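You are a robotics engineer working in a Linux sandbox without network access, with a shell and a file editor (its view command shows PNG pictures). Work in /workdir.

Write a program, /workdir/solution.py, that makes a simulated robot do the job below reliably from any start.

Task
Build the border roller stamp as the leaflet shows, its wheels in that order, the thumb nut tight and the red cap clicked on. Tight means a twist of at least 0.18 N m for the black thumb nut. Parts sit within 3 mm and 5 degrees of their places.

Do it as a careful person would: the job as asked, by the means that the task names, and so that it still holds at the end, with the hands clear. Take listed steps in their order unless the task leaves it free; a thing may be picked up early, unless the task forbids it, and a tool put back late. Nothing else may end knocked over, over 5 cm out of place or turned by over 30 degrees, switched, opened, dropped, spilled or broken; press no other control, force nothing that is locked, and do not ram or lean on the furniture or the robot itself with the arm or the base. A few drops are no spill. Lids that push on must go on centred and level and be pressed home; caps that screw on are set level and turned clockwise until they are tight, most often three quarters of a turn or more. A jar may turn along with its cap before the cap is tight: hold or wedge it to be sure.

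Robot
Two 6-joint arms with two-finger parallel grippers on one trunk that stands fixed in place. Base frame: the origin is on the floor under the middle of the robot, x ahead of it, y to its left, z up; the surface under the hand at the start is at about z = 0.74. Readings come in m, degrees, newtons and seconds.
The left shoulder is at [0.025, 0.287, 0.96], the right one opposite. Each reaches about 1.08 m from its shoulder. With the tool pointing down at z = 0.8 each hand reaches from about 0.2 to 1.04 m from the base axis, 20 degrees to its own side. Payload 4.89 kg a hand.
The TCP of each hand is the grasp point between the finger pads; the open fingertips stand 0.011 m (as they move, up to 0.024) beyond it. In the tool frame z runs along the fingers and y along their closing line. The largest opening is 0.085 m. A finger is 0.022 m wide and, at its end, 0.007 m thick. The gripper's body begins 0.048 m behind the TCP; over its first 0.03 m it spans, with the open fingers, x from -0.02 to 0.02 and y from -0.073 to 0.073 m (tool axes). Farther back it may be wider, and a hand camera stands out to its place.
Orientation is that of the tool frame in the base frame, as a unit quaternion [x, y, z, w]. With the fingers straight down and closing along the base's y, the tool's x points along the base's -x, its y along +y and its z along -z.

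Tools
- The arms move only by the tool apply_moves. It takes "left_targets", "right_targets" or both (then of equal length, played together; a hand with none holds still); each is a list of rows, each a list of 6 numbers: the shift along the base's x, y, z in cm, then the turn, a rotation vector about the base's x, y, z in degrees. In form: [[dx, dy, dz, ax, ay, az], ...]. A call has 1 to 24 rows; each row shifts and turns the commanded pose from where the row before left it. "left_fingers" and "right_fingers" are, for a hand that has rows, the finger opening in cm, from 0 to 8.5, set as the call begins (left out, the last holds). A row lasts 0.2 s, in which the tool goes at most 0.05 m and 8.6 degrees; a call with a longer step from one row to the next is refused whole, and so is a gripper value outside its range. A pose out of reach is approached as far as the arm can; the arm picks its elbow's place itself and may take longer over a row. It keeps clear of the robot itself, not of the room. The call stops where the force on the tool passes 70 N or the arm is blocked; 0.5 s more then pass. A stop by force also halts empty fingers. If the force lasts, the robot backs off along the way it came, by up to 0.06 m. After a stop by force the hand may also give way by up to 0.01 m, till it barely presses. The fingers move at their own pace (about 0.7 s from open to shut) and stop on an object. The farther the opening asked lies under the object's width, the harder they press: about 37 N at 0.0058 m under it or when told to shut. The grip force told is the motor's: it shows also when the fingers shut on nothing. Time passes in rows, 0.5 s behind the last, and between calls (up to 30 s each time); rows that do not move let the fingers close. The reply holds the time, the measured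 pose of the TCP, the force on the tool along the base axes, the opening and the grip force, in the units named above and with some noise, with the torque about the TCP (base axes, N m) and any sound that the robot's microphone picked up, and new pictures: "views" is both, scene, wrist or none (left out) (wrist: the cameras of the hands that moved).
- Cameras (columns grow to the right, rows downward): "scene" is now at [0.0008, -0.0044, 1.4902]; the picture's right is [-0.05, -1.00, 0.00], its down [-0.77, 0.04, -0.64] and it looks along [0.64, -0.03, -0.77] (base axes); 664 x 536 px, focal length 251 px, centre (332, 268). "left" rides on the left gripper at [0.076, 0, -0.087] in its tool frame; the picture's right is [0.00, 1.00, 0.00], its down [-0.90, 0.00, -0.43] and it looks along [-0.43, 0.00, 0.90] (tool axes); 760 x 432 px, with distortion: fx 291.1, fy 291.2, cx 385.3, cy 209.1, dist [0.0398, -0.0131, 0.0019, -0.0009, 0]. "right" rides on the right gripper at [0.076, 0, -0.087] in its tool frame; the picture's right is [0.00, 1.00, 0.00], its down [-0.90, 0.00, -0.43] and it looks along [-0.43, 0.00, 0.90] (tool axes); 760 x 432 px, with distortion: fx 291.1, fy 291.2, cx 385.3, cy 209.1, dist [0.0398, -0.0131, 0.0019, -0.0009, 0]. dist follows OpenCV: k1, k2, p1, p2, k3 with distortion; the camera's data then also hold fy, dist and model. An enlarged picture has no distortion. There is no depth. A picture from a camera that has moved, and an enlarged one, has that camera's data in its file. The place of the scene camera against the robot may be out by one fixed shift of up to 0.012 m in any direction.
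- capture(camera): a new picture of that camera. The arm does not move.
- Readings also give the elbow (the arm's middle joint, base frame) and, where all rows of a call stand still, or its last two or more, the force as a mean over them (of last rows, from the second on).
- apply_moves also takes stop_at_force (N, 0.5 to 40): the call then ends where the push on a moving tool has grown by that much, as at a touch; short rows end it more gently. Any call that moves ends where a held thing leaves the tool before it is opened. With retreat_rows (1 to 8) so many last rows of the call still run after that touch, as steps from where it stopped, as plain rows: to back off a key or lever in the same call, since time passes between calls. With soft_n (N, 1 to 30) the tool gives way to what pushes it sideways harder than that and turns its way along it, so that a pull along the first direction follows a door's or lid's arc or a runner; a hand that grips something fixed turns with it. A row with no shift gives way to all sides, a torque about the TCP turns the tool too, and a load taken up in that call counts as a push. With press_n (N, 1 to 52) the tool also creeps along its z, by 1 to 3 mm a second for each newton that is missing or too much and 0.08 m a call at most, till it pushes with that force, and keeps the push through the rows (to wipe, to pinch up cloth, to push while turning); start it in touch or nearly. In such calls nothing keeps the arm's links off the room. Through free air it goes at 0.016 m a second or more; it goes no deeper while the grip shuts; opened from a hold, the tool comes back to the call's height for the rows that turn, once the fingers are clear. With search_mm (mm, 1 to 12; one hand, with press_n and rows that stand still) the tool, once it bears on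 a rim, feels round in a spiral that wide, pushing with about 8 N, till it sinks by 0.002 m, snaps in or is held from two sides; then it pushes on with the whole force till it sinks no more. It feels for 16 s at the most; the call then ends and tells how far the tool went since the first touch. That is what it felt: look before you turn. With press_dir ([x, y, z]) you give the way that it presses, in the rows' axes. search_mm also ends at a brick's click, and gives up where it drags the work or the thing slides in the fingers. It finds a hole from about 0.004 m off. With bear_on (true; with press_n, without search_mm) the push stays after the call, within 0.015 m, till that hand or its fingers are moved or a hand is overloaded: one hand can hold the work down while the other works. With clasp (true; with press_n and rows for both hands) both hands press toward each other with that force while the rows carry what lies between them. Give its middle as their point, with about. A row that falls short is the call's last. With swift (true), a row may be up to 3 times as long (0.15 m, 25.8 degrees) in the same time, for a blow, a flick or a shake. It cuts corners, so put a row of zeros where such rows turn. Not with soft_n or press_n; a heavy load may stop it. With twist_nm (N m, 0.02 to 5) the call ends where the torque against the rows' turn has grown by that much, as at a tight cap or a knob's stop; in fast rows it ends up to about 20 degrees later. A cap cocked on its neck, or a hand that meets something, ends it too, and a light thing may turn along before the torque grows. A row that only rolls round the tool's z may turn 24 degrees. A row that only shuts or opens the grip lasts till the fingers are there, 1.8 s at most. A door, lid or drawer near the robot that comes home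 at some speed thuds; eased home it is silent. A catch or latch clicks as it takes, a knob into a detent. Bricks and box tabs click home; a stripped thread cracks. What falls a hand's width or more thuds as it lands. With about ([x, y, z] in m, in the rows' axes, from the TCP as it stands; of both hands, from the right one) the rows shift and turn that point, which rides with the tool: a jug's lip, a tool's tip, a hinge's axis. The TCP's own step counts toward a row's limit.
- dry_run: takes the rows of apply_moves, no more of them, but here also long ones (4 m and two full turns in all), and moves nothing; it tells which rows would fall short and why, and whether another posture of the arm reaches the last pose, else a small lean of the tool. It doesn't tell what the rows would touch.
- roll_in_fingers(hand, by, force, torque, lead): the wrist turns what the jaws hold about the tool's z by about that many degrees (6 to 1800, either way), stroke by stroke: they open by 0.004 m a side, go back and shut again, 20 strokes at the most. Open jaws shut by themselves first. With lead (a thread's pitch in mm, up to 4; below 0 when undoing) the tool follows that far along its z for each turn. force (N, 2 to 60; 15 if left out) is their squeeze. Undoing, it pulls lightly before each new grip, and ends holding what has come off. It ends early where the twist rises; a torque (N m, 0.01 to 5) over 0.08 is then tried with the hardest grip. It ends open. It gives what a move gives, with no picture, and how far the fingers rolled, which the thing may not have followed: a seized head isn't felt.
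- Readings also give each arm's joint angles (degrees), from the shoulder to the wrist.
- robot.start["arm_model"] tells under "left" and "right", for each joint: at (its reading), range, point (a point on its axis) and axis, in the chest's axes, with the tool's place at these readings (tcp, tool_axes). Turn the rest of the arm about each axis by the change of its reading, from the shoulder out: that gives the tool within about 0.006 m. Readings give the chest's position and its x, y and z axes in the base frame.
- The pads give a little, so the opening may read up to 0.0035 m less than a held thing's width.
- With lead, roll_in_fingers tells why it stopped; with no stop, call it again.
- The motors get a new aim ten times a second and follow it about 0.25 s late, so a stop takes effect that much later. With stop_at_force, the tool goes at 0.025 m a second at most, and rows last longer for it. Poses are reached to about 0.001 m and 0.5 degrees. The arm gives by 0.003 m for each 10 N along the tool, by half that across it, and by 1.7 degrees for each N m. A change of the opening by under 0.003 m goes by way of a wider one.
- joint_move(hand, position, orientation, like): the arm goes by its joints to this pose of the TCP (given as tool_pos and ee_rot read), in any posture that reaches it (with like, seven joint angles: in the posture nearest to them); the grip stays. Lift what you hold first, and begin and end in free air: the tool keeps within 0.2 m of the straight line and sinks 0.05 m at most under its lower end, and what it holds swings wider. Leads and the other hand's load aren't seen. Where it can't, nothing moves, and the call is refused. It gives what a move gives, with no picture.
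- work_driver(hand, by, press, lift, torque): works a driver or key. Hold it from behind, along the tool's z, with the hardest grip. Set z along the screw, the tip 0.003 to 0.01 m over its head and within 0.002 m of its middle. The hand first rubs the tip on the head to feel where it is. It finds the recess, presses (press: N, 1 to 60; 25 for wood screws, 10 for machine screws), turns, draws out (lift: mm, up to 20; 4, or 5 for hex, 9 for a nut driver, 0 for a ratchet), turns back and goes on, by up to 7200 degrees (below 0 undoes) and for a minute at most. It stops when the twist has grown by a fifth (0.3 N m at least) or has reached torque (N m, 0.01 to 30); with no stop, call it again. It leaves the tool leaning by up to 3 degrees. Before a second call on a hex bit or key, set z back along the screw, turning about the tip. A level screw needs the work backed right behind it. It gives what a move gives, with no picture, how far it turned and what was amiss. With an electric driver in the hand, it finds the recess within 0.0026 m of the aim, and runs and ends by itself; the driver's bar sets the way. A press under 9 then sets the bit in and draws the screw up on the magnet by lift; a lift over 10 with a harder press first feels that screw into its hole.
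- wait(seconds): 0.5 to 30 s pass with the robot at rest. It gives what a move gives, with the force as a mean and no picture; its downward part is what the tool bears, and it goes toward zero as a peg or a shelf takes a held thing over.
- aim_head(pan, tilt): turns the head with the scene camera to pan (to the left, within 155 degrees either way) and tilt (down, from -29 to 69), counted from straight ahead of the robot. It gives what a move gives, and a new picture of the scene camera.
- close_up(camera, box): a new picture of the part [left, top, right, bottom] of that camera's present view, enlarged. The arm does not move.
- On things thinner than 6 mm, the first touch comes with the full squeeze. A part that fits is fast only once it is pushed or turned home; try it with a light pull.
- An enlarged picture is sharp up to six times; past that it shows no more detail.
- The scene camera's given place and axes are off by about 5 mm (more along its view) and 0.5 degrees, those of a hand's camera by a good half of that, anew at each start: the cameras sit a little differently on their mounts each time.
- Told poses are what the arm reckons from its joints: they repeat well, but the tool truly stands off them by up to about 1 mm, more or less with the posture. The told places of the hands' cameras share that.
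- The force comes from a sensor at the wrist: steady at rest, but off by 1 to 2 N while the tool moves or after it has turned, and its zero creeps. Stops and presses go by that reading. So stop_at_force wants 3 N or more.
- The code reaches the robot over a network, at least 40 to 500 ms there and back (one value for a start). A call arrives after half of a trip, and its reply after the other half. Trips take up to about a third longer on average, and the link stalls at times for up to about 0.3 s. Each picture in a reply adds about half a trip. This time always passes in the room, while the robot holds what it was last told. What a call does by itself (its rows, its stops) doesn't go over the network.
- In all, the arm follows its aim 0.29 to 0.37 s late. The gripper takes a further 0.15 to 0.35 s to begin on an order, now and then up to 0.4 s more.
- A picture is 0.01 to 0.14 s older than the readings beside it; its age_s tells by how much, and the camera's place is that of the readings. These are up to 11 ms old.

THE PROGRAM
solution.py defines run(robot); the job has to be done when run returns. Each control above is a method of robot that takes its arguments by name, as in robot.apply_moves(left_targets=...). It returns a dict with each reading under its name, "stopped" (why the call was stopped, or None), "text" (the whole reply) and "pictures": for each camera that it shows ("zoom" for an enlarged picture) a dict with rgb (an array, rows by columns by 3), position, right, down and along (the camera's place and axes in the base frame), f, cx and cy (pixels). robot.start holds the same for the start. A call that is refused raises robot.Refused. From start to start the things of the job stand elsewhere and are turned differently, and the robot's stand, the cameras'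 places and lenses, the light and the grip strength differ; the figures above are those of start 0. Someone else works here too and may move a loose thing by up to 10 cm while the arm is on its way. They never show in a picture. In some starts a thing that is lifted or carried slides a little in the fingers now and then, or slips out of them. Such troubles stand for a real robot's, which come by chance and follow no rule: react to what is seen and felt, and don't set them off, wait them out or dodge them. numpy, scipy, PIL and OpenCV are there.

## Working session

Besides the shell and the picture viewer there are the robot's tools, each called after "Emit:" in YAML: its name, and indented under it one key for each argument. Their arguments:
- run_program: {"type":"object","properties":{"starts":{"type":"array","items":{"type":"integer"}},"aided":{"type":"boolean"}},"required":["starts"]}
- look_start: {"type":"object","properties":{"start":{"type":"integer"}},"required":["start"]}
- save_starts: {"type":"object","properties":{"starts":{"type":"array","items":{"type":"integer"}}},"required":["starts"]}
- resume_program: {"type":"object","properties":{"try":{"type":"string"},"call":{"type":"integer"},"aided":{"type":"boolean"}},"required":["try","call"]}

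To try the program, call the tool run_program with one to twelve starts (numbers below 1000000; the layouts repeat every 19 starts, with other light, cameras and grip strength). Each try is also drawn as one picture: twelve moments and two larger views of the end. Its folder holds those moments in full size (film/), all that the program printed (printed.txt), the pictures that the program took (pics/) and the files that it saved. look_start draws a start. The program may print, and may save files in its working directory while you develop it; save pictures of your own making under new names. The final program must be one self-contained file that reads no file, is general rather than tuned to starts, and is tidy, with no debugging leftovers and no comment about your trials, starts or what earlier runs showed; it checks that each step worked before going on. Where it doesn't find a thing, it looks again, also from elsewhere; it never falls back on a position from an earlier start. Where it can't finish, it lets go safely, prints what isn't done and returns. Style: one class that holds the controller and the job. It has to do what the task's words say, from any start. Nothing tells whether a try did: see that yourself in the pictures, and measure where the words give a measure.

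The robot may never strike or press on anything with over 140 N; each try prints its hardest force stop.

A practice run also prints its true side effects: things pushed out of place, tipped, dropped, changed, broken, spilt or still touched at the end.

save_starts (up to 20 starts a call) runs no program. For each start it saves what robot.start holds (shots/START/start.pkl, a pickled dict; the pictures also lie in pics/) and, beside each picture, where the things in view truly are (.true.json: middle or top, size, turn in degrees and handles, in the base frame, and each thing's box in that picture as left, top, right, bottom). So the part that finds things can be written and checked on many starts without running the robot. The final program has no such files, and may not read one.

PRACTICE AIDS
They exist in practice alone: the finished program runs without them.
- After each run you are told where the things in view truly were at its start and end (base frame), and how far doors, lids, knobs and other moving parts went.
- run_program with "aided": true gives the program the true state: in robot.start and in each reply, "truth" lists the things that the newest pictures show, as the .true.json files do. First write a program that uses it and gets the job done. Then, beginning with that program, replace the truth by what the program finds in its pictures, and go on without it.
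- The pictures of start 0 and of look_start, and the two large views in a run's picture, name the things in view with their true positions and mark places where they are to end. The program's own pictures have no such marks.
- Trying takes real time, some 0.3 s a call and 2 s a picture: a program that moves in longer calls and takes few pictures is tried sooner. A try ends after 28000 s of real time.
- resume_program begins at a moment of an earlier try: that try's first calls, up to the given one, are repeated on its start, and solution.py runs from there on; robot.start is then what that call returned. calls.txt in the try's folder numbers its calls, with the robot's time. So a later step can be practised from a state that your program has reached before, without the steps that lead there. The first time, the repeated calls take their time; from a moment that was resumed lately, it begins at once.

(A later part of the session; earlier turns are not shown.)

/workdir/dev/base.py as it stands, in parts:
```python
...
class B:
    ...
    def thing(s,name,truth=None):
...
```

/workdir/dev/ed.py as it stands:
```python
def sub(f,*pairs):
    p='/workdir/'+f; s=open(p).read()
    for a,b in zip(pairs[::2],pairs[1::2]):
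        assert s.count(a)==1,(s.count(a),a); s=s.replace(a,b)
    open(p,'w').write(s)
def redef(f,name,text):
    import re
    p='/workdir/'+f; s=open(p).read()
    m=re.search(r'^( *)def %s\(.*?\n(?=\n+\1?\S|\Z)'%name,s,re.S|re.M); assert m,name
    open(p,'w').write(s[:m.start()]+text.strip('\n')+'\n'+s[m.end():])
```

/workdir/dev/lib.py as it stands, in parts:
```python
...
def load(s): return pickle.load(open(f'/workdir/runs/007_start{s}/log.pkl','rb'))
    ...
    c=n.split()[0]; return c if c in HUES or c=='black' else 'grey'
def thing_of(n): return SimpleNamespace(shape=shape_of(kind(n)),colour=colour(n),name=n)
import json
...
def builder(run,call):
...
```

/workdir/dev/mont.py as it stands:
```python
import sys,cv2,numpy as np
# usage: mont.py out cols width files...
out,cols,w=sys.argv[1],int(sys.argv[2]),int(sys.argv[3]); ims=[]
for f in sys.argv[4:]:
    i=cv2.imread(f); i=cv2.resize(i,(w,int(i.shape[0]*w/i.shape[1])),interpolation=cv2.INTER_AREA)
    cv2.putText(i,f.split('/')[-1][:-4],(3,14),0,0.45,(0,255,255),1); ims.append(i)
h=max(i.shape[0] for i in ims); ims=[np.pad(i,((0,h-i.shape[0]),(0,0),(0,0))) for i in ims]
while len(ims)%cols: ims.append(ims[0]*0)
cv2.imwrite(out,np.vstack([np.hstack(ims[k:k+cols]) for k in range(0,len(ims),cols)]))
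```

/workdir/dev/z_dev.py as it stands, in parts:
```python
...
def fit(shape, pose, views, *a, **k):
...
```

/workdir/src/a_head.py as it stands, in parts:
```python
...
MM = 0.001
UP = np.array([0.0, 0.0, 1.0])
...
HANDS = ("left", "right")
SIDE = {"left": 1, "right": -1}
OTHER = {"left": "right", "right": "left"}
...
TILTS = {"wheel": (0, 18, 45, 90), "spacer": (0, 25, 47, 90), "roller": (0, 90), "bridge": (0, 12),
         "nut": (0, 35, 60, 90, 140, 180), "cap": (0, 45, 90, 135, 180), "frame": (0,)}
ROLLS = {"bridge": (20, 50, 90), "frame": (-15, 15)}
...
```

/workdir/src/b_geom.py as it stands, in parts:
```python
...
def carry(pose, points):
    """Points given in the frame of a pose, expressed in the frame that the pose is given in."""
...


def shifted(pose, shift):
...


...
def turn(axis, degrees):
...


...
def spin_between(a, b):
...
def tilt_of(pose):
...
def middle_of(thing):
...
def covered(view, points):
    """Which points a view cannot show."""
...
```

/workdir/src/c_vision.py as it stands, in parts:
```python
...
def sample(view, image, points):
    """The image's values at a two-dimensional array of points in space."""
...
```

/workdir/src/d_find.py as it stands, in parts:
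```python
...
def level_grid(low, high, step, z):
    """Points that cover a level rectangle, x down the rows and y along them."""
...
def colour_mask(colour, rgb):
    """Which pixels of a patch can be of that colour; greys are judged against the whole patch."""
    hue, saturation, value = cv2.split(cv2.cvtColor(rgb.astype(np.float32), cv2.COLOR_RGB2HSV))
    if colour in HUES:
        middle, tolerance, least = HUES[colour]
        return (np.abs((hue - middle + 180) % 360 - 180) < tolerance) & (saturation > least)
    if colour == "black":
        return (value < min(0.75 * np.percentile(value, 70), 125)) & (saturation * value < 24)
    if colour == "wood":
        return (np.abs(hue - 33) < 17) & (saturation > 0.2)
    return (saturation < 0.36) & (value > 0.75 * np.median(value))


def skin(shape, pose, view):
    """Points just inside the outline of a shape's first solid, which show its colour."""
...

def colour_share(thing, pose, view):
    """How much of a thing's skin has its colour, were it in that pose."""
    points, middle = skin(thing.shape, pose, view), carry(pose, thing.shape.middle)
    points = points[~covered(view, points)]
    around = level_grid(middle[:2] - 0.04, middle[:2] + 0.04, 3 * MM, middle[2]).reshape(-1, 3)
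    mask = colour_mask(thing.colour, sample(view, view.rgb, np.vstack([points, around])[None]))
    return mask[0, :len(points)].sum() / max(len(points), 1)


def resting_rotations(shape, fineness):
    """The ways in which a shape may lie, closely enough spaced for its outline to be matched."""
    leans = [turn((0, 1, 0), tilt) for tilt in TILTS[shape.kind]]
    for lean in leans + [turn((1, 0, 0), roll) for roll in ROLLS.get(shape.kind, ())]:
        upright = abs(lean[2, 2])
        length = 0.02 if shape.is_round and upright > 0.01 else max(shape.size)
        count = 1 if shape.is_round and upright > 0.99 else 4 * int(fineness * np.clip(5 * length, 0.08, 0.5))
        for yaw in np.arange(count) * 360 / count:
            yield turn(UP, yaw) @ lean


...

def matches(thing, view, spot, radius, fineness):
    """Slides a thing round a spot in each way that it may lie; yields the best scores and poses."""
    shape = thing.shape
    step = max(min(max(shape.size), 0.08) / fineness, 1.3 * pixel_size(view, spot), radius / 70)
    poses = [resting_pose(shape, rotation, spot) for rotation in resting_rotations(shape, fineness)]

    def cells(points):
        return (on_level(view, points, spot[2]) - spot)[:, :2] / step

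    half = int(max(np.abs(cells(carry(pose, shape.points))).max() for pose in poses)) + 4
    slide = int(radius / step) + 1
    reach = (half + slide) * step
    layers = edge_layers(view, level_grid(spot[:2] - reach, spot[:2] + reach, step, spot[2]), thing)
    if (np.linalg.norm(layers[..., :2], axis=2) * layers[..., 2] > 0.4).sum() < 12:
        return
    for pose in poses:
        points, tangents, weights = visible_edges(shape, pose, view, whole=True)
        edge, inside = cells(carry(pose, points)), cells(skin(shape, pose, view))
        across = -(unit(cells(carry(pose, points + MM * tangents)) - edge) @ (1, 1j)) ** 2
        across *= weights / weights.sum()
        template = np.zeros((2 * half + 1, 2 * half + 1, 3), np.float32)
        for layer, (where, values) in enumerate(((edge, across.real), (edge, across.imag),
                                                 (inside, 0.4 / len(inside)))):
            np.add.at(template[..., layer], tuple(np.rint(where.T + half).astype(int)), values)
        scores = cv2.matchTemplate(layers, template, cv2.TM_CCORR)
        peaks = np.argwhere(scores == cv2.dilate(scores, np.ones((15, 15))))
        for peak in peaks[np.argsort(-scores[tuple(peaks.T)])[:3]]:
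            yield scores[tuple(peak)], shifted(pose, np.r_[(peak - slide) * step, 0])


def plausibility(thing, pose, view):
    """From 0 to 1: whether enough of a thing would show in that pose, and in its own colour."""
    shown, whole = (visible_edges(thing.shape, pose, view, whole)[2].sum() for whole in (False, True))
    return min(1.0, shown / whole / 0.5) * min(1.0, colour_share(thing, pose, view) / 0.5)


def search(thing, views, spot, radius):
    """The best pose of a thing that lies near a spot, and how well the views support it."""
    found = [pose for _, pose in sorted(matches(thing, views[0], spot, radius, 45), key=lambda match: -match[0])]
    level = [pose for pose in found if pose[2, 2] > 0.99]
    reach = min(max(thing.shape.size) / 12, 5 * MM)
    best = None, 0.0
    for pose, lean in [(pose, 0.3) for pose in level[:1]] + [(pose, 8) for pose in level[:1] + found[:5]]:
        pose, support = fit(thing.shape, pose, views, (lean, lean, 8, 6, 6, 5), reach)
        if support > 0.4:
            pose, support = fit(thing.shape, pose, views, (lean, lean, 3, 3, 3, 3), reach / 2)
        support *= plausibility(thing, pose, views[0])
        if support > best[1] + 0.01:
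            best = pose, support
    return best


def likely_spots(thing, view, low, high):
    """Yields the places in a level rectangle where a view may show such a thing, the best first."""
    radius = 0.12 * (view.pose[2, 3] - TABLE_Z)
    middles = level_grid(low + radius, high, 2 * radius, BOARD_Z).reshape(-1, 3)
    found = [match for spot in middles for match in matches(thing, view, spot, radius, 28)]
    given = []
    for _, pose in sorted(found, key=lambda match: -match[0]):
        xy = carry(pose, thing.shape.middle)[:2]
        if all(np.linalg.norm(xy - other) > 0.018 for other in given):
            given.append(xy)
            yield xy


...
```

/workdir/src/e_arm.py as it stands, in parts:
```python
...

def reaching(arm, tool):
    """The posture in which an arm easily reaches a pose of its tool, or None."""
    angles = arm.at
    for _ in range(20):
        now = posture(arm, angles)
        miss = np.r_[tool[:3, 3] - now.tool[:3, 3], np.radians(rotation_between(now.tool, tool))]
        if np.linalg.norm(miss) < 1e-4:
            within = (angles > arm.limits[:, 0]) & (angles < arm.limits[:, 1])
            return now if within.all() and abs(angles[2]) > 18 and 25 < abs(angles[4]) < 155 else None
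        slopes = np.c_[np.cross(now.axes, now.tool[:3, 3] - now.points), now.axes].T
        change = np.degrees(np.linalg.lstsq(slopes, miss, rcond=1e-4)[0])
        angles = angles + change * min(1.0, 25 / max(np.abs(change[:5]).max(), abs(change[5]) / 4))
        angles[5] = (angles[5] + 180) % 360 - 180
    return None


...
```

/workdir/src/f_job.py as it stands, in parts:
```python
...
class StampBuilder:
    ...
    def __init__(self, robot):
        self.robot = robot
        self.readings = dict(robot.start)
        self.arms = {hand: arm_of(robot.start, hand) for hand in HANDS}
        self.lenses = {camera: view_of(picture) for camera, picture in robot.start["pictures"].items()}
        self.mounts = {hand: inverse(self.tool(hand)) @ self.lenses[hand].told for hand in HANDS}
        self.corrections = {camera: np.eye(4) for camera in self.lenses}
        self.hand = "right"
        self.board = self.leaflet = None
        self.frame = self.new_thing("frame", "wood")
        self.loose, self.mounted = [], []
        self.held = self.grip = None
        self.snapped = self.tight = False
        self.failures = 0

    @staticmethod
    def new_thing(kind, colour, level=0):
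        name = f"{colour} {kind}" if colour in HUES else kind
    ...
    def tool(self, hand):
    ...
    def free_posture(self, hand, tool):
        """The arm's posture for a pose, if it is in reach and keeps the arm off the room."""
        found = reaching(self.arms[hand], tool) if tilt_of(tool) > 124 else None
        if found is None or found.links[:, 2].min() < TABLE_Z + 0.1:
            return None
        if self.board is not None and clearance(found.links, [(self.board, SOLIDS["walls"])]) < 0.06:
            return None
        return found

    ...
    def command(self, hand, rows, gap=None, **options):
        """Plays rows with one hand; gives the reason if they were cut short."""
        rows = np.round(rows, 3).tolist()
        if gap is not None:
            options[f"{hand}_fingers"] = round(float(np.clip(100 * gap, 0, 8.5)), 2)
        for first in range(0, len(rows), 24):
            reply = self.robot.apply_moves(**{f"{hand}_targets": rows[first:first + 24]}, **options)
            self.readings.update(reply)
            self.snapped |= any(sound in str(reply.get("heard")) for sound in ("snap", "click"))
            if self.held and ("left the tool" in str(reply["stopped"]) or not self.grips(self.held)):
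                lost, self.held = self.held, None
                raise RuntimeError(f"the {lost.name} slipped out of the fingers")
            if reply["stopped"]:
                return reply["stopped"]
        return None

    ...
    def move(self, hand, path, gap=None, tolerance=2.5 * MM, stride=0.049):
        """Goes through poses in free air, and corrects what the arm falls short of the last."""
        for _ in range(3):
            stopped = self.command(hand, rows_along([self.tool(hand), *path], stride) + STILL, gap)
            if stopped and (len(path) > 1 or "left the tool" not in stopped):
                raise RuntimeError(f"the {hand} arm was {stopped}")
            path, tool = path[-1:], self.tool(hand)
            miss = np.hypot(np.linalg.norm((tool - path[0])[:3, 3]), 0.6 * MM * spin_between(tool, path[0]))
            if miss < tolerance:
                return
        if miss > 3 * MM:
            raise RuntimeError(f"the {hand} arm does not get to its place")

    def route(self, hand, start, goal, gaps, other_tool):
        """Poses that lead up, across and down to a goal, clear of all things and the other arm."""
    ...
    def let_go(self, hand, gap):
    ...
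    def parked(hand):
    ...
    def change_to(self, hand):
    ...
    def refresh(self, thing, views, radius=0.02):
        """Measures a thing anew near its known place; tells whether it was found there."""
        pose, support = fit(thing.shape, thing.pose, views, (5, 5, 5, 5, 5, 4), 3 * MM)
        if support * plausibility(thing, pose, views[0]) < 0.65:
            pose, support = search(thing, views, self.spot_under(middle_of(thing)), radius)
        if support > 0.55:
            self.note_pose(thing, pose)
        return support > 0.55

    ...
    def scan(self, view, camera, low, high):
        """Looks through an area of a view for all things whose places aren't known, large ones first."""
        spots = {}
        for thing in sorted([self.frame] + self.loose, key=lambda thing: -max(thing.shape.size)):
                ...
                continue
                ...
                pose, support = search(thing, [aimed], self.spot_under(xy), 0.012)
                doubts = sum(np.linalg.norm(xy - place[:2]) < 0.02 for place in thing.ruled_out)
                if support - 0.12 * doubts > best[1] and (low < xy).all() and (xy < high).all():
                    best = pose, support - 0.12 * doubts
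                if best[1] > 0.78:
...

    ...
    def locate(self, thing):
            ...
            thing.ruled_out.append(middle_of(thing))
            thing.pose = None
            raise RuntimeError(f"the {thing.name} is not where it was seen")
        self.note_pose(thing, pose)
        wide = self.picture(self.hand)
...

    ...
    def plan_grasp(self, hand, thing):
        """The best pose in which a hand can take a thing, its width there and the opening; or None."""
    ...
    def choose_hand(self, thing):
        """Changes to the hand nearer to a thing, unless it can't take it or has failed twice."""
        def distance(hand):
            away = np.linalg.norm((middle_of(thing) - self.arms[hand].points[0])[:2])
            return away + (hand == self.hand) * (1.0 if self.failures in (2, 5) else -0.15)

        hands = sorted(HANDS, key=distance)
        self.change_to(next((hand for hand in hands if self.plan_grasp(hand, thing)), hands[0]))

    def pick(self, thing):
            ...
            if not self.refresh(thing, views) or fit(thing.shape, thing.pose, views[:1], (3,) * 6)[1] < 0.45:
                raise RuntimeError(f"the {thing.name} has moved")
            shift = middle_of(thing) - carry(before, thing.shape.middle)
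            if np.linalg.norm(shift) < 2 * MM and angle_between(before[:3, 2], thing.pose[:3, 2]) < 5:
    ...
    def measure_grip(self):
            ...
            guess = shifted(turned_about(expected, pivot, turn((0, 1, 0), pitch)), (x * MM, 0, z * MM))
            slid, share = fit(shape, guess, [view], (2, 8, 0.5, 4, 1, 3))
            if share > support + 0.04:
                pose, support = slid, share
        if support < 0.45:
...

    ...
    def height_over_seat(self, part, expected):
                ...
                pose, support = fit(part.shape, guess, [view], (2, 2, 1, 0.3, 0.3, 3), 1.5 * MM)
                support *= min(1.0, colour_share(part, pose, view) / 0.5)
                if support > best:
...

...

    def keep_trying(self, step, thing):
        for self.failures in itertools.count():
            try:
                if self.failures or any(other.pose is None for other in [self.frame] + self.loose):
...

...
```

```bash
cd /workdir && sed -n 184,189p runs/011_start7/calls.txt | cut -c1-700; cd dev; cat > /tmp/a.py <<'E'
from lib import *
b=builder('011_start7',187); r=b.readings
print(r['text'][-1500:])
th=b.loose[0]; p=b.plan_grasp('right',th); print(p[0]); print(b.tool('right')); print(reaching(b.arms['right'],shifted(p[0],.04*UP)).angles, b.arms['right'].limits.T)
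E
python3 - < /tmp/a.py
```

```text
184 381.5 s apply_moves
185 382.4 s apply_moves
186 383.2 s apply_moves
187 384.1 s apply_moves
188 386.9 s apply_moves
189 387.0 s close_up
time_s: 384.1
left_tool_pos: [0.3297, 0.3303, 1.0995]
left_ee_rot: [0.002, 1.0, -0.001, 0.0]
left_ft_force: [-3.4, -2.9, 1.6]
left_ft_torque: [0.35, -0.48, 0.05]
left_finger_gap: 0.0592
left_grip_force: 0.1
left_joint angles: [-9.9, -34.4, 0.0, 119.9, 85.4, 89.9, -10.2]
left_elbow: [-0.1752, 0.372, 1.311]
right_tool_pos: [0.4813, -0.3886, 0.8943]
right_ee_rot: [0.929, 0.062, 0.365, 0.018]
right_ft_force: [0.4, -2.1, 0.6]
right_ft_torque: [0.18, 0.12, 0.08]
right_finger_gap: 0.0364
right_grip_force: 0.0
right_joint angles: [-24.9, 4.4, 0.0, 159.0, 203.3, 72.7, 153.7]
right_elbow: [0.093, -0.4269, 1.3841]
right hand out of reach, approached as far as the arm can: row 1 (row 1: the arm would meet the robot's body; short by 0.044 m and 4.0 degrees)
right joints allow a turn about the tool's z of: [20.0, -320.0]
chest position: [0.0001, -0.0001, 0.96]
chest axes: [[1.0, 0.0, 0.0], [0.0, 1.0, 0.0], [0.0, 0.0, 1.0]]
head pan, tilt: [-4.6, 51.8]
[[ 0.71  0.01  0.71  0.48]
 [ 0.   -1.    0.   -0.39]
 [ 0.71 -0.   -0.71  0.77]
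 [ 0.    0.    0.    1.  ]]
[[ 0.73  0.1   0.68  0.48]
 [ 0.13 -0.99  0.01 -0.39]
 [ 0.68  0.08 -0.73  0.89]
 [ 0.    0.    0.    1.  ]]
[-25.14  43.   159.85 244.98  72.25 161.36] [[-170.  -95.    2.  -66. -170. -175.]
 [ 170.  112.  164.  273.  170.  175.]]
```

View /workdir/runs/011_start2/v228_FAIL_locate.jpg

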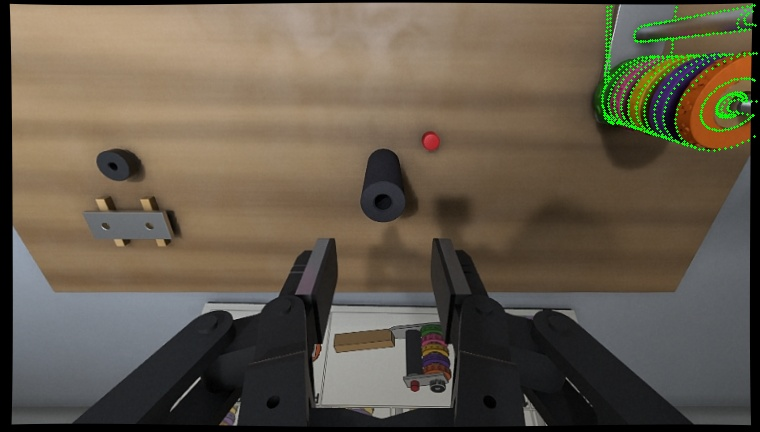

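```bash
cd /workdir && cat runs/011_start3/printed.txt | cut -c1-400; ls runs/011_start3 | grep -v -E "^v[0-9]|^state"; grep -n -E "turn |X |XX|>" runs/011_start19/dev.txt | sed -n '/turn/,$p' | sed -E 's/tcp \[[^]]*\]//; s/HF \[[^]]*\]//; s/fy [-0-9]+ \[[^]]*\]//' | cut -c1-160 | sed -n 6,32p; cd dev; python3 - <<'E'
from lib import *
f=sorted(glob.glob('/workdir/runs/011_start3/state*.pkl'),key=lambda s:int(s.split('state')[1][:-4]))[-1]
r=pickle.load(open(f,'rb'))['readings']
for t in r['truth']:
    if 'nut' in t['name'] or 'cap' in t['name']: print(t)
E
```

```text
Trying again: the green wheel has moved.
Trying again: the green wheel is not where it was seen.
Trying again: the right hand does not get over the green wheel.
Trying again: the spacer has moved.
Trying again: the spacer has moved.
Trying again: the spacer slipped out of the fingers.
Trying again: the left arm was stopped in row 1 (left hand): the held thing left the tool; the commanded pose is now the measured one.
Trying again: the red cap must be gripped anew.
The stamp is built: the thumb nut is tight and the cap has clicked on.
calls.txt
dev.txt
film
film.png
pics
printed.txt
solution.py
375:1306.7 #429     turn -320 {} rel 56   lean 0.2 F [-0.3, 0.4, 8.7] T [-0.02, 0.2, -0.24] g 10.9 
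376:1320.5 #434     turn -320 {} rel 156   lean 0.2 F [-0.4, 2.9, 4.5] T [0.02, 0.11, -0.08] g 11.5 
377:1327.5 #439       >  stopped in row 3 (left hand): the torque grew by the amount asked 
378:1328.8 #439     turn -72 {'twist_nm': 0.18} rel 155   lean 0.1 F [0.6, -0.2, -0.8] T [-0.04, -0.02, -0.11] g 33.9 
379:1332.2 #440     turn -22 {} rel 139   lean 0.1 F [1.2, -0.2, 0.0] T [0.05, 0.14, 0.34] g 34.0 
380:1338.5 #445       >  stopped in row 2 (left hand): the torque grew by the amount asked 
381:1339.7 #445     turn -30 {'twist_nm': 0.18} rel 139   lean 0.2 F [-0.5, 0.5, 0.9] T [-0.11, 0.02, -0.28] g 34.0 
382:1343.0 #446     turn -22 {} rel 138   lean 0.2 F [-0.3, -0.6, 0.7] T [0.12, -0.1, 0.31] g 33.5 
383:1343.0 #446    X stair
384:1351.8 #451    X loosened rel 187 
385:1357.8 #456       >  stopped in row 16 (left hand): the torque grew by the amount asked 
386:1363.6 #456     turn -72 {'twist_nm': 0.1} rel 165   lean 0.3 F [-0.5, -0.4, -0.1] T [0.09, -0.03, -0.15] g 33.8 
387:1369.6 #461       >  stopped in row 3 (left hand): the torque grew by the amount asked 
388:1371.0 #461     turn -36 {'twist_nm': 0.14} rel 164   lean 0.2 F [-0.2, 0.0, 0.9] T [0.07, -0.12, -0.1] g 33.8 
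389:1377.1 #466       >  stopped in row 9 (left hand): the torque grew by the amount asked 
390:1380.9 #466     turn -36 {'twist_nm': 0.18} rel 154   lean 0.2 F [0.5, -0.7, 0.3] T [0.08, 0.05, -0.12] g 33.7 
391:1387.1 #471       >  stopped in row 3 (left hand): the torque grew by the amount asked 
392:1388.6 #471     turn -36 {'twist_nm': 0.22} rel 152   lean 0.2 F [-0.8, 0.5, 1.2] T [0.07, 0.28, -0.17] g 34.0 
393:1394.6 #476       >  stopped in row 3 (left hand): the torque grew by the amount asked 
394:1396.0 #476     turn -36 {'twist_nm': 0.26} rel 151   lean 0.1 F [-1.2, 0.1, 1.4] T [0.02, 0.03, -0.08] g 33.9 
395:1402.2 #481       >  stopped in row 3 (left hand): the torque grew by the amount asked 
396:1404.0 #481     turn -36 {'twist_nm': 0.32} rel 149   lean 0.2 F [0.6, 0.0, 0.4] T [-0.05, 0.2, -0.03] g 33.7 
397:1418.0 #486     turn -36 {'twist_nm': 0.4} rel 135   lean 0.1 F [0.7, -1.3, 1.8] T [0.32, 0.19, 0.22] g 33.7 
398:1418.0 #486    X slow
399:1429.6 #491     turn -62 {} rel 133   lean 0.4 F [0.0, 0.0, 0.6] T [-0.01, 0.07, 0.27] g 34.0 
400:1429.6 #491    X fast
401:1438.0 #496    X loosened rel 157 
{'name': 'black thumb nut', 'centre': [0.612, 0.153, 0.849], 'size': [0.026, 0.026, 0.014], 'yaw': 45.0, 'tilt': 0, 'foot_top_z': [0.842, 0.856]}
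{'name': 'red axle cap', 'centre': [0.618, 0.114, 0.848], 'size': [0.014, 0.014, 0.011], 'yaw': -22.0, 'tilt': 0, 'foot_top_z': [0.843, 0.854]}
```

```bash
cd /workdir && grep -n -B4 -A1 '!!' runs/011_start3/dev.txt | grep -v -E "^[0-9]+- *[0-9.]+ #[0-9]+ +(spacer|nut|red cap|roller|bridge|frame|[a-z]+ wheel) at" | cut -c1-200 | head -56; grep '!!' runs/011_start19/dev.txt runs/011_start24/dev.txt runs/011_start4/dev.txt | grep -v bridge | cut -c1-210
```

```text
28-  94.9 #44      plan left lean,pitch,aside,shy,narrow [21.  0. -0. -0.  0.]
29- 105.8 #48      = at [446. 244. 752.] tilt 18.9 ERR [-0.6  0.3 -0.5] tt 20 sup 0.89
30- 105.8 #48      plan left lean,pitch,aside,shy,narrow [19.  0.  0. -0.  0.]
31- 110.6 #50      refresh green wheel False 8 sup 0.48 at [446. 244. 752.] tilt 18.9 ERR [ 46.4 -38.7   7.5] tt 0
32: 110.6 #50     !! pick RuntimeError('the green wheel has moved') 0.0632 0.1 fits [0.48 0.17 0.2  0.22 0.27 0.2  0.24 0.21]
33- 110.6 #50   recover green wheel
34- 113.5 #51   install green wheel
35- 113.5 #51    pick green wheel
36- 113.5 #51      plan left lean,pitch,aside,shy,narrow [19.  0.  0. -0.  0.]
37: 116.1 #53     !! locate RuntimeError('the green wheel is not where it was seen') 0.0632 0.0 fits [0.12 0.14 0.34 0.3  0.37 0.35 0.25]
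38- 116.1 #53   recover green wheel
--
56- 119.4 #60   install green wheel
57- 119.4 #60    pick green wheel
58: 119.4 #60     !! locate RuntimeError('the right hand does not get over the green wheel') 0.04 0.2 fits []
59- 119.4 #60   recover green wheel
--
101- 289.1 #121  install spacer
102- 289.1 #121   pick spacer
103- 293.5 #124     = at [455. -92. 753.] tilt 0.0 ERR [-1.1  0.   0. ] tt 0 sup 0.92
104- 296.9 #126     refresh spacer False 15 sup 0.84 at [455. -92. 753.] tilt 0.0 ERR [-1.1  0.   0. ] tt 0
105: 296.9 #126    !! pick RuntimeError('the spacer has moved') 0.0364 0.0 fits [0.57 0.57 0.55 0.59 0.53 0.69 0.77 0.83]
106- 296.9 #126  recover spacer
107- 299.7 #127  install spacer
108- 299.7 #127   pick spacer
109- 301.7 #130     = at [455. -92. 753.] tilt 0.0 ERR [-1.1 -0.1  0. ] tt 0 sup 0.93
110- 305.2 #132     refresh spacer False 15 sup 0.85 at [455. -92. 753.] tilt 0.0 ERR [-1.1 -0.1  0. ] tt 0
111: 305.2 #132    !! pick RuntimeError('the spacer has moved') 0.0364 0.1 fits [0.59 0.59 0.58 0.58 0.55 0.81 0.53 0.61]
112- 305.2 #132  recover spacer
--
143- 420.1 #180    held left 0.0221 43.5 [ 0.09  0.   21.98]
144- 420.1 #180   slide_on spacer
145- 420.1 #180     fit lift 0 yaw 180
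146- 420.1 #181       >   thud
147: 422.7 #181    !! command RuntimeError('the spacer slipped out of the fingers') 0.0 35.6 fits []
148- 422.7 #181  recover spacer
149- 422.7 #181   seek spacer
150- 422.7 #181    survey
151- 422.7 #182        >  stopped in row 1 (left hand): the held thing left the tool 
152: 423.5 #182     !! survey RuntimeError('the left arm was stopped in row 1 (left hand): the held thing left the tool; the commanded pose is now the measured one') 0.0 35.5 fits []
153- 423.5 #182  recover spacer
--
312-1049.9 #490    held right 0.014 43.6 [ 0.28  0.   21.35]
313-1049.9 #490   slide_on red cap
314-1049.9 #490     fit lift 0 yaw 0
315-1054.2 #492     grip [ 1.44 -0.18 19.49] axis [11.62 -0.11] sup 0.89/0.96 at [621.  84. 881.] tilt 11.7 ERR [-0.8  2.3  2.5] tt 1
316:1054.2 #492    !! plan_fit RuntimeError('the red cap must be gripped anew') 0.014 43.9 fits []
317-1054.2 #492  recover red cap
runs/011_start19/dev.txt: 428.8 #155    !! pick RuntimeError('the yellow wheel has moved') 0.0637 0.0 fits [0.54 0.27 0.25 0.38 0.35 0.32 0.36 0.32]
runs/011_start19/dev.txt: 434.1 #158    !! locate RuntimeError('the yellow wheel is not where it was seen') 0.0637 0.1 fits [0.21 0.19 0.35 0.3  0.34 0.33 0.28]
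runs/011_start24/dev.txt: 425.3 #182    !! pick RuntimeError('the spacer has moved') 0.0297 0.0 fits [0.53 0.17 0.15 0.36 0.37 0.32 0.31 0.28]
runs/011_start24/dev.txt: 434.2 #185    !! locate RuntimeError('the spacer is not where it was seen') 0.0356 0.1 fits [0.08 0.08 0.17 0.18 0.2  0.2  0.18]
runs/011_start4/dev.txt: 251.3 #108    !! pick RuntimeError('the spacer has moved') 0.0364 0.1 fits [0.48 0.09 0.09 0.11 0.11 0.06 0.05 0.09]
runs/011_start4/dev.txt: 255.8 #111    !! locate RuntimeError('the spacer is not where it was seen') 0.0367 0.1 fits []
```

```bash
cd /workdir && sed -n '40,43p;59,66p;112,122p' runs/011_start3/dev.txt | cut -c1-170; ls runs/011_start3/pics | grep -E "^(12[3-9]|13[0-2]|49[0-9])" | tr '\n' ' '; python3 dev/mont.py pics/m.png 2 760 runs/011_start3/v124_loc_spacer.jpg runs/011_start3/v126_FAIL_pick.jpg runs/011_start3/v132_FAIL_pick.jpg runs/011_start3/v492_grip_red_cap.jpg
```

```text
 116.1 #53     survey
 119.4 #60      scan scene
 119.4 #60        frame at [624.  73. 802.] tilt 0.0 yaw -80.3 ERR [ 0.5 -0.5  0.1] tt 0
 119.4 #60        green wheel at [381. 299. 745.] tilt 0.0 ERR [-1.9  0.2  0. ] tt 0
 119.4 #60   recover green wheel
 119.4 #60   install green wheel
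 119.4 #60    pick green wheel
 152.8 #63      = at [381. 299. 745.] tilt 0.0 ERR [-1.6  0.2  0. ] tt 0 sup 0.84
 156.2 #65      refresh green wheel True 1 sup 0.83 at [381. 299. 745.] tilt 0.0 ERR [-1.5  0.3  0. ] tt 0
 161.3 #67     held left 0.0499 43.5 [-0.13  0.   17.99]
 161.3 #67    slide_on green wheel
 161.3 #67      fit lift 36 yaw 0
 305.2 #132  recover spacer
 308.0 #133  install spacer
 308.0 #133   pick spacer
 316.2 #137     = at [455. -92. 753.] tilt 0.0 ERR [-0.7 -0.2  0. ] tt 0 sup 0.92
 319.7 #139     refresh spacer True 1 sup 0.90 at [455. -92. 753.] tilt 0.0 ERR [-0.6 -0.1  0. ] tt 0
 323.9 #141    held right 0.0221 43.4 [-0.09  0.   21.7 ]
 323.9 #141   slide_on spacer
 323.9 #141     fit lift 4 yaw 0
 328.2 #143     grip [-0.62 -0.12 21.92] axis [ 0.45 -0.  ] sup 0.85/0.88 at [613. 123. 877.] tilt 0.1 ERR [ 0.6  0.6 -0.2] tt 0
 328.2 #144     frame sup 0.74 1 rawtilt 0.16 at [623.  74. 802.] tilt 0.0 yaw -79.0 ERR [0.2 0.  0.1] tt 0
 342.3 #151    frame sup 0.74 1 rawtilt 0.14 at [623.  74. 802.] tilt 0.0 yaw -79.1 ERR [ 0.4 -0.5  0.1] tt 0
123_zoom.json 123_zoom.png 124_left.json 124_left.png 126_zoom.json 126_zoom.png 131_zoom.json 131_zoom.png 132_zoom.json 132_zoom.png 
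```

View /workdir/pics/m.png

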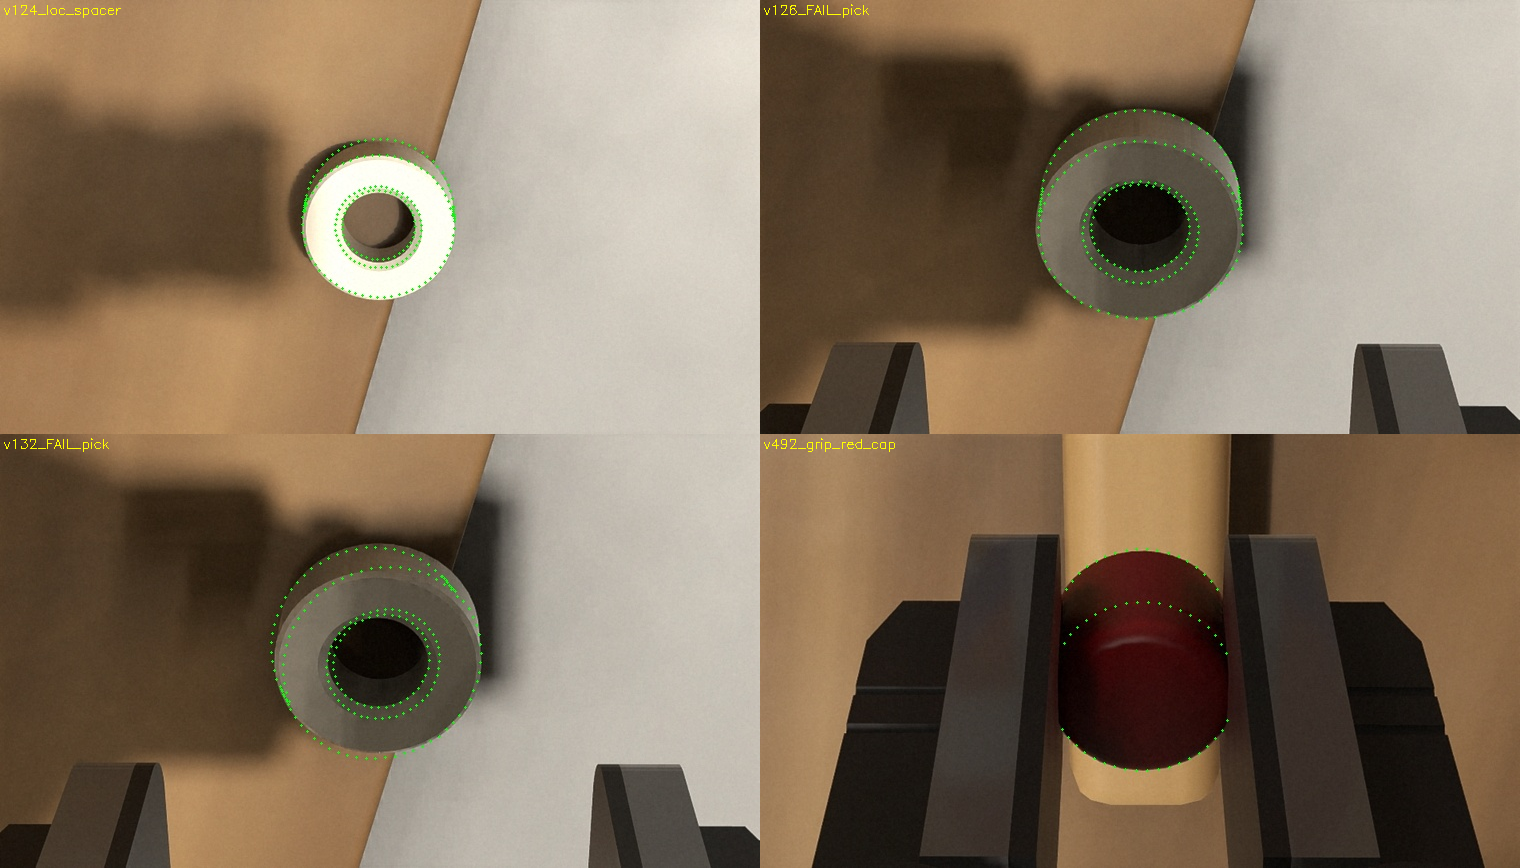

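```bash
cd /workdir/dev && cat > /tmp/e.py <<'E'
from ed import *
D='src/d_find.py'; J='src/f_job.py'
sub(D,"(value > 0.75 * np.median(value))","(value > 0.3 * np.median(value))")
redef(D,'colour_share','''
def colour_share(thing, pose, view):
    """How much of a thing's skin has its colour, were it in that pose; a half, if none of it shows."""
    points, middle = skin(thing.shape, pose, view), carry(pose, thing.shape.middle)
    unseen = covered(view, points)
    around = level_grid(middle[:2] - 0.04, middle[:2] + 0.04, 3 * MM, middle[2]).reshape(-1, 3)
    mask = colour_mask(thing.colour, sample(view, view.rgb, np.vstack([points, around])[None]))
    return np.average(np.where(unseen, 0.5, mask[0, :len(points)]), weights=np.where(unseen, 0.15, 1.0))
''')
redef(D,'resting_rotations','''
def resting_rotations(shape, fineness, rolls):
    """The ways in which a shape may lie, closely enough spaced for its outline to be matched."""
    leans = [turn((0, 1, 0), tilt) for tilt in TILTS[shape.kind]]
    for lean in leans + [turn((1, 0, 0), roll) for roll in rolls]:
        upright = abs(lean[2, 2])
        length = 0.02 if shape.is_round and upright > 0.01 else max(shape.size)
        count = 4 * int(fineness * np.clip(5 * length, 0.08, 0.5))
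        for yaw in [0] if shape.is_round and upright > 0.99 else np.arange(count) * 360 / count:
            yield turn(UP, yaw) @ lean
''')
sub(D,"def matches(thing, view, spot, radius, fineness):","def matches(thing, view, spot, radius, fineness, rolls=()):",
"for rotation in resting_rotations(shape, fineness)]","for rotation in resting_rotations(shape, fineness, rolls)]",
"""    found = [pose for _, pose in sorted(matches(thing, views[0], spot, radius, 45), key=lambda match: -match[0])]
    level = [pose for pose in found if pose[2, 2] > 0.99]
""","""    found, level = ranked(matches(thing, views[0], spot, radius, 45, ROLLS.get(thing.kind, ())))
""",
"def plausibility(",'''def ranked(found):
    """The poses of some matches, the best first; and those of them that are upright."""
    poses = [pose for _, pose in sorted(found, key=lambda match: -match[0])]
    return poses, [pose for pose in poses if pose[2, 2] > 0.99]


def plausibility(''',
"""    found = [match for spot in middles for match in matches(thing, view, spot, radius, 28)]
    given = []
    for _, pose in sorted(found, key=lambda match: -match[0]):
""","""    found, level = ranked(match for spot in middles for match in matches(thing, view, spot, radius, 28))
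    given = []
    for pose in level[:3] + found:
""")
sub('src/e_arm.py',"""            within = (angles > arm.limits[:, 0]) & (angles < arm.limits[:, 1])
            return now if within.all() and abs(angles[2]) > 18 and 25 < abs(angles[4]) < 155 else None
""","""            within = ((angles > arm.limits[:, 0]) & (angles < arm.limits[:, 1])).all()
            return now if within and 18 < abs(angles[2]) < folded and 25 < abs(angles[4]) < 155 else None
""","def reaching(arm, tool):","def reaching(arm, tool, folded=180):",
'''"""The posture in which an arm easily reaches a pose of its tool, or None."""''','''"""The posture in which an arm easily reaches a pose, its elbow bent less than folded; or None."""''')
sub(J,"""        found = reaching(self.arms[hand], tool) if tilt_of(tool) > 124 else None
""","""        shunned = any(np.linalg.norm((tool - pose)[:3, 3]) < 0.1 and spin_between(tool, pose) < 12
                      for pose in self.unreached[hand])
        found = reaching(self.arms[hand], tool, 152) if tilt_of(tool) > 124 and not shunned else None
""",
"""        self.failures = 0

""","""        self.failures = 0
        self.unreached = {hand: [] for hand in HANDS}

""",
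"""        if miss > 3 * MM:
""","""        if miss > 3 * MM:
            self.unreached[hand] += path
""",
"""                lost, self.held = self.held, None
""","""                lost = self.held
                self.let_go(self.hand, lost.width)
""",
"""            if stopped and (len(path) > 1 or "left the tool" not in stopped):
""","""            if stopped and (len(path) > 1 or "left the tool" not in stopped):
""",
"""                doubts = sum(np.linalg.norm(xy - place[:2]) < 0.02 for place in thing.ruled_out)
""","""                doubts = sum(np.linalg.norm(xy - place[:2]) < 0.02 for place in thing.ruled_out)
                doubts += support > 0 and thing.kind == "bridge" and tilt_of(pose) > 30
""",
"""        self.change_to(next((hand for hand in hands if self.plan_grasp(hand, thing)), hands[0]))
""","""        self.change_to(next(filter(can_take, hands), min(HANDS, key=lambda hand: -SIDE[hand] * place[1])))
""",
"""        def distance(hand):
            away = np.linalg.norm((middle_of(thing) - self.arms[hand].points[0])[:2])
            return away + (hand == self.hand) * (1.0 if self.failures in (2, 5) else -0.15)

""","""        place = middle_of(thing)

        def distance(hand):
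            away = np.linalg.norm((place - self.arms[hand].points[0])[:2])
            return away + (hand == self.hand) * (1.0 if self.failures in (2, 5) else -0.15)

        def can_take(hand):
            plan = self.plan_grasp(hand, thing)
            return plan and self.route(hand, self.parked(hand), plan[0], plan[2:], self.parked(OTHER[hand]))

""",
"""                raise RuntimeError(f"the {thing.name} has moved")
""","""                thing.pose = None
                raise RuntimeError(f"the {thing.name} has moved")
""",
"""        if support * plausibility(thing, pose, views[0]) < 0.65:
""","""        if support < 0.78 and support * plausibility(thing, pose, views[0]) < 0.65:
""",
"""            slid, share = fit(shape, guess, [view], (2, 8, 0.5, 4, 1, 3))
""","""            slid, share = fit(shape, guess, [view], (2, 8, 0.5, 4, 1, 3))
            share -= 0.005 * spin_between(expected, slid)
""",
"""    def keep_trying(self, step, thing):
""","""    def keep_trying(self, step, thing):
        self.unreached = {hand: [] for hand in HANDS}
""")
E
python3 - < /tmp/e.py; nproc; (for s in 0 1 2 3 4 5 6 7; do OMP_NUM_THREADS=1 OPENBLAS_NUM_THREADS=1 python3 t_survey.py $s > /tmp/s$s.txt 2>&1 & done; wait); cat /tmp/s?.txt | cut -c1-600
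```

```text
2
start 0 board err [-9.83 -3.36] leaf 0.00 [274.69 -15.95 128.4 ] 30.0 gpypo 6.9
Traceback (most recent call last):
  File "/workdir/dev/t_survey.py", line 14, in <module>
    R=[search(th,[v],np.r_[xy,g(xy)],0.012) for xy in itertools.islice(likely_spots(th,v,LOW,HIGH),cnt+2)]; o=[]
       ~~~~~~^^^^^^^^^^^^^^^^^^^^^^^^^^^^^^
  File "/workdir/src/d_find.py", line 140, in search
    found, level = ranked(matches(thing, views[0], spot, radius, 45, ROLLS.get(thing.kind, ())))
                                                                               ^^^^^^^^^^
AttributeError: 'types.SimpleNamespace' object has no attribute 'kind'
start 1 board err [-7.85  0.95] leaf 0.00 [246.74  -0.   142.43] 30.0 gpypo 6.6
Traceback (most recent call last):
  File "/workdir/dev/t_survey.py", line 14, in <module>
    R=[search(th,[v],np.r_[xy,g(xy)],0.012) for xy in itertools.islice(likely_spots(th,v,LOW,HIGH),cnt+2)]; o=[]
       ~~~~~~^^^^^^^^^^^^^^^^^^^^^^^^^^^^^^
  File "/workdir/src/d_find.py", line 140, in search
    found, level = ranked(matches(thing, views[0], spot, radius, 45, ROLLS.get(thing.kind, ())))
                                                                               ^^^^^^^^^^
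AttributeError: 'types.SimpleNamespace' object has no attribute 'kind'
start 2 board err [ 1.01 -3.  ] leaf 0.00 [254.67  28.01 135.41] 30.0 gpypo 7.3
Traceback (most recent call last):
  File "/workdir/dev/t_survey.py", line 14, in <module>
    R=[search(th,[v],np.r_[xy,g(xy)],0.012) for xy in itertools.islice(likely_spots(th,v,LOW,HIGH),cnt+2)]; o=[]
       ~~~~~~^^^^^^^^^^^^^^^^^^^^^^^^^^^^^^
  File "/workdir/src/d_find.py", line 140, in search
    found, level = ranked(matches(thing, views[0], spot, radius, 45, ROLLS.get(thing.kind, ())))
                                                                               ^^^^^^^^^^
AttributeError: 'types.SimpleNamespace' object has no attribute 'kind'
start 3 board err [ 6.18 -3.46] leaf 0.00 [254.69 -47.97 135.41] 30.0 gpypo 7.3
Traceback (most recent call last):
  File "/workdir/dev/t_survey.py", line 14, in <module>
    R=[search(th,[v],np.r_[xy,g(xy)],0.012) for xy in itertools.islice(likely_spots(th,v,LOW,HIGH),cnt+2)]; o=[]
       ~~~~~~^^^^^^^^^^^^^^^^^^^^^^^^^^^^^^
  File "/workdir/src/d_find.py", line 140, in search
    found, level = ranked(matches(thing, views[0], spot, radius, 45, ROLLS.get(thing.kind, ())))
                                                                               ^^^^^^^^^^
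AttributeError: 'types.SimpleNamespace' object has no attribute 'kind'
start 4 board err [-14.58   0.01] leaf 0.00 [254.72  -4.   128.42] 30.0 gpypo 7.2
Traceback (most recent call last):
  File "/workdir/dev/t_survey.py", line 14, in <module>
    R=[search(th,[v],np.r_[xy,g(xy)],0.012) for xy in itertools.islice(likely_spots(th,v,LOW,HIGH),cnt+2)]; o=[]
       ~~~~~~^^^^^^^^^^^^^^^^^^^^^^^^^^^^^^
  File "/workdir/src/d_find.py", line 140, in search
    found, level = ranked(matches(thing, views[0], spot, radius, 45, ROLLS.get(thing.kind, ())))
                                                                               ^^^^^^^^^^
AttributeError: 'types.SimpleNamespace' object has no attribute 'kind'
start 5 board err [11.24 -8.89] leaf 0.00 [258.75  -8.03 135.44] 30.0 gpypo 6.4
Traceback (most recent call last):
  File "/workdir/dev/t_survey.py", line 14, in <module>
    R=[search(th,[v],np.r_[xy,g(xy)],0.012) for xy in itertools.islice(likely_spots(th,v,LOW,HIGH),cnt+2)]; o=[]
       ~~~~~~^^^^^^^^^^^^^^^^^^^^^^^^^^^^^^
  File "/workdir/src/d_find.py", line 140, in search
    found, level = ranked(matches(thing, views[0], spot, radius, 45, ROLLS.get(thing.kind, ())))
                                                                               ^^^^^^^^^^
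AttributeError: 'types.SimpleNamespace' object has no attribute 'kind'
start 6 board err [ 7.42 15.04] leaf 0.00 [250.67   0.   135.39] 30.0 gpypo 7.4
Traceback (most recent call last):
  File "/workdir/dev/t_survey.py", line 14, in <module>
    R=[search(th,[v],np.r_[xy,g(xy)],0.012) for xy in itertools.islice(likely_spots(th,v,LOW,HIGH),cnt+2)]; o=[]
       ~~~~~~^^^^^^^^^^^^^^^^^^^^^^^^^^^^^^
  File "/workdir/src/d_find.py", line 140, in search
    found, level = ranked(matches(thing, views[0], spot, radius, 45, ROLLS.get(thing.kind, ())))
                                                                               ^^^^^^^^^^
AttributeError: 'types.SimpleNamespace' object has no attribute 'kind'
start 7 board err [ 0.63 18.55] leaf 0.00 [254.71   0.01 135.42] 30.0 gpypo 6.6
Traceback (most recent call last):
  File "/workdir/dev/t_survey.py", line 14, in <module>
    R=[search(th,[v],np.r_[xy,g(xy)],0.012) for xy in itertools.islice(likely_spots(th,v,LOW,HIGH),cnt+2)]; o=[]
       ~~~~~~^^^^^^^^^^^^^^^^^^^^^^^^^^^^^^
  File "/workdir/src/d_find.py", line 140, in search
    found, level = ranked(matches(thing, views[0], spot, radius, 45, ROLLS.get(thing.kind, ())))
                                                                               ^^^^^^^^^^
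AttributeError: 'types.SimpleNamespace' object has no attribute 'kind'
```

```bash
cd /workdir/dev && sed -i 's/SimpleNamespace(shape=shape_of(kind(n)),/SimpleNamespace(kind=kind(n),shape=shape_of(kind(n)),/' lib.py; export OMP_NUM_THREADS=1 OPENBLAS_NUM_THREADS=1; (python3 t_survey.py 0 1 2 3 > /tmp/s0.txt 2>&1 & python3 t_survey.py 4 5 6 7 > /tmp/s1.txt 2>&1; wait); cat /tmp/s[01].txt | grep -v ^start | sed -E 's/\| (yel|pur|pin|gre|ora)[^|]*//g; s/\| (yel|pur|pin|gre|ora)[^|]*//g' | cut -c1-400
```

```text
    frame 14s 0.78 0.32X 0.32X | roller 4s 0.90 0.25X | bridge 9s 0.83 0.54X 0.36X | nut 6s 0.86 0.46X 0.07X | spacer 7s 0.85 0.84 0.83 0.82 0.51X 0.50X | cap 2s 0.93
    frame 23s 0.74 0.67[10/0] 0.54X | roller 7s 0.90 0.28X 0.13X | bridge 10s 0.85 0.47X 0.37X | nut 7s 0.82 0.08X 0.06X | spacer 7s 0.85 0.84 0.82 0.80 0.44X 0.41X | cap 3s 0.85[46/0]
    frame 18s 0.77 0.56X 0.32X | roller 5s 0.92 0.33X 0.12X | bridge 9s 0.84 0.45X 0.35X | nut 6s 0.86 0.12X 0.12X | spacer 6s 0.85 0.84 0.83 0.82 0.60X 0.51X | cap 2s 0.96 0.96
    frame 23s 0.78 0.78 0.55X | roller 7s 0.92 0.29X | bridge 11s 0.86 0.46X 0.42X | nut 9s 0.90 0.26X 0.23X | spacer 8s 0.85 0.85 0.84 0.83 0.40X 0.39X | cap 3s 0.94
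    frame 19s 0.81 0.55X 0.48X | roller 6s 0.90 0.26X | bridge 11s 0.84 0.46X 0.29X | nut 8s 0.81 0.42X | spacer 8s 0.86 0.85 0.85 0.84 0.47X 0.41X | cap 3s 0.90
    frame 19s 0.82 0.55X 0.32X | roller 5s 0.92 0.20X 0.19X | bridge 10s 0.84 0.43X 0.39X | nut 6s 0.89 0.42X 0.07X | spacer 6s 0.87 0.87 0.81 0.81 0.53X 0.42X | cap 2s 0.93
    frame 18s 0.85 0.85 0.40X | roller 5s 0.88 0.25X 0.16X | bridge 9s 0.82 0.58X 0.37X | nut 6s 0.77 0.54X 0.38X | spacer 6s 0.84 0.82 0.81 0.81 0.49X 0.34X | cap 2s 0.91[90/0]
    frame 23s 0.76 0.53X 0.38X | roller 6s 0.93 0.56X 0.36X | bridge 10s 0.87 0.39X 0.37X | nut 7s 0.87 0.65X 0.28X | spacer 7s 0.86 0.85 0.84 0.84 0.48X 0.41X | cap 3s 0.96
```

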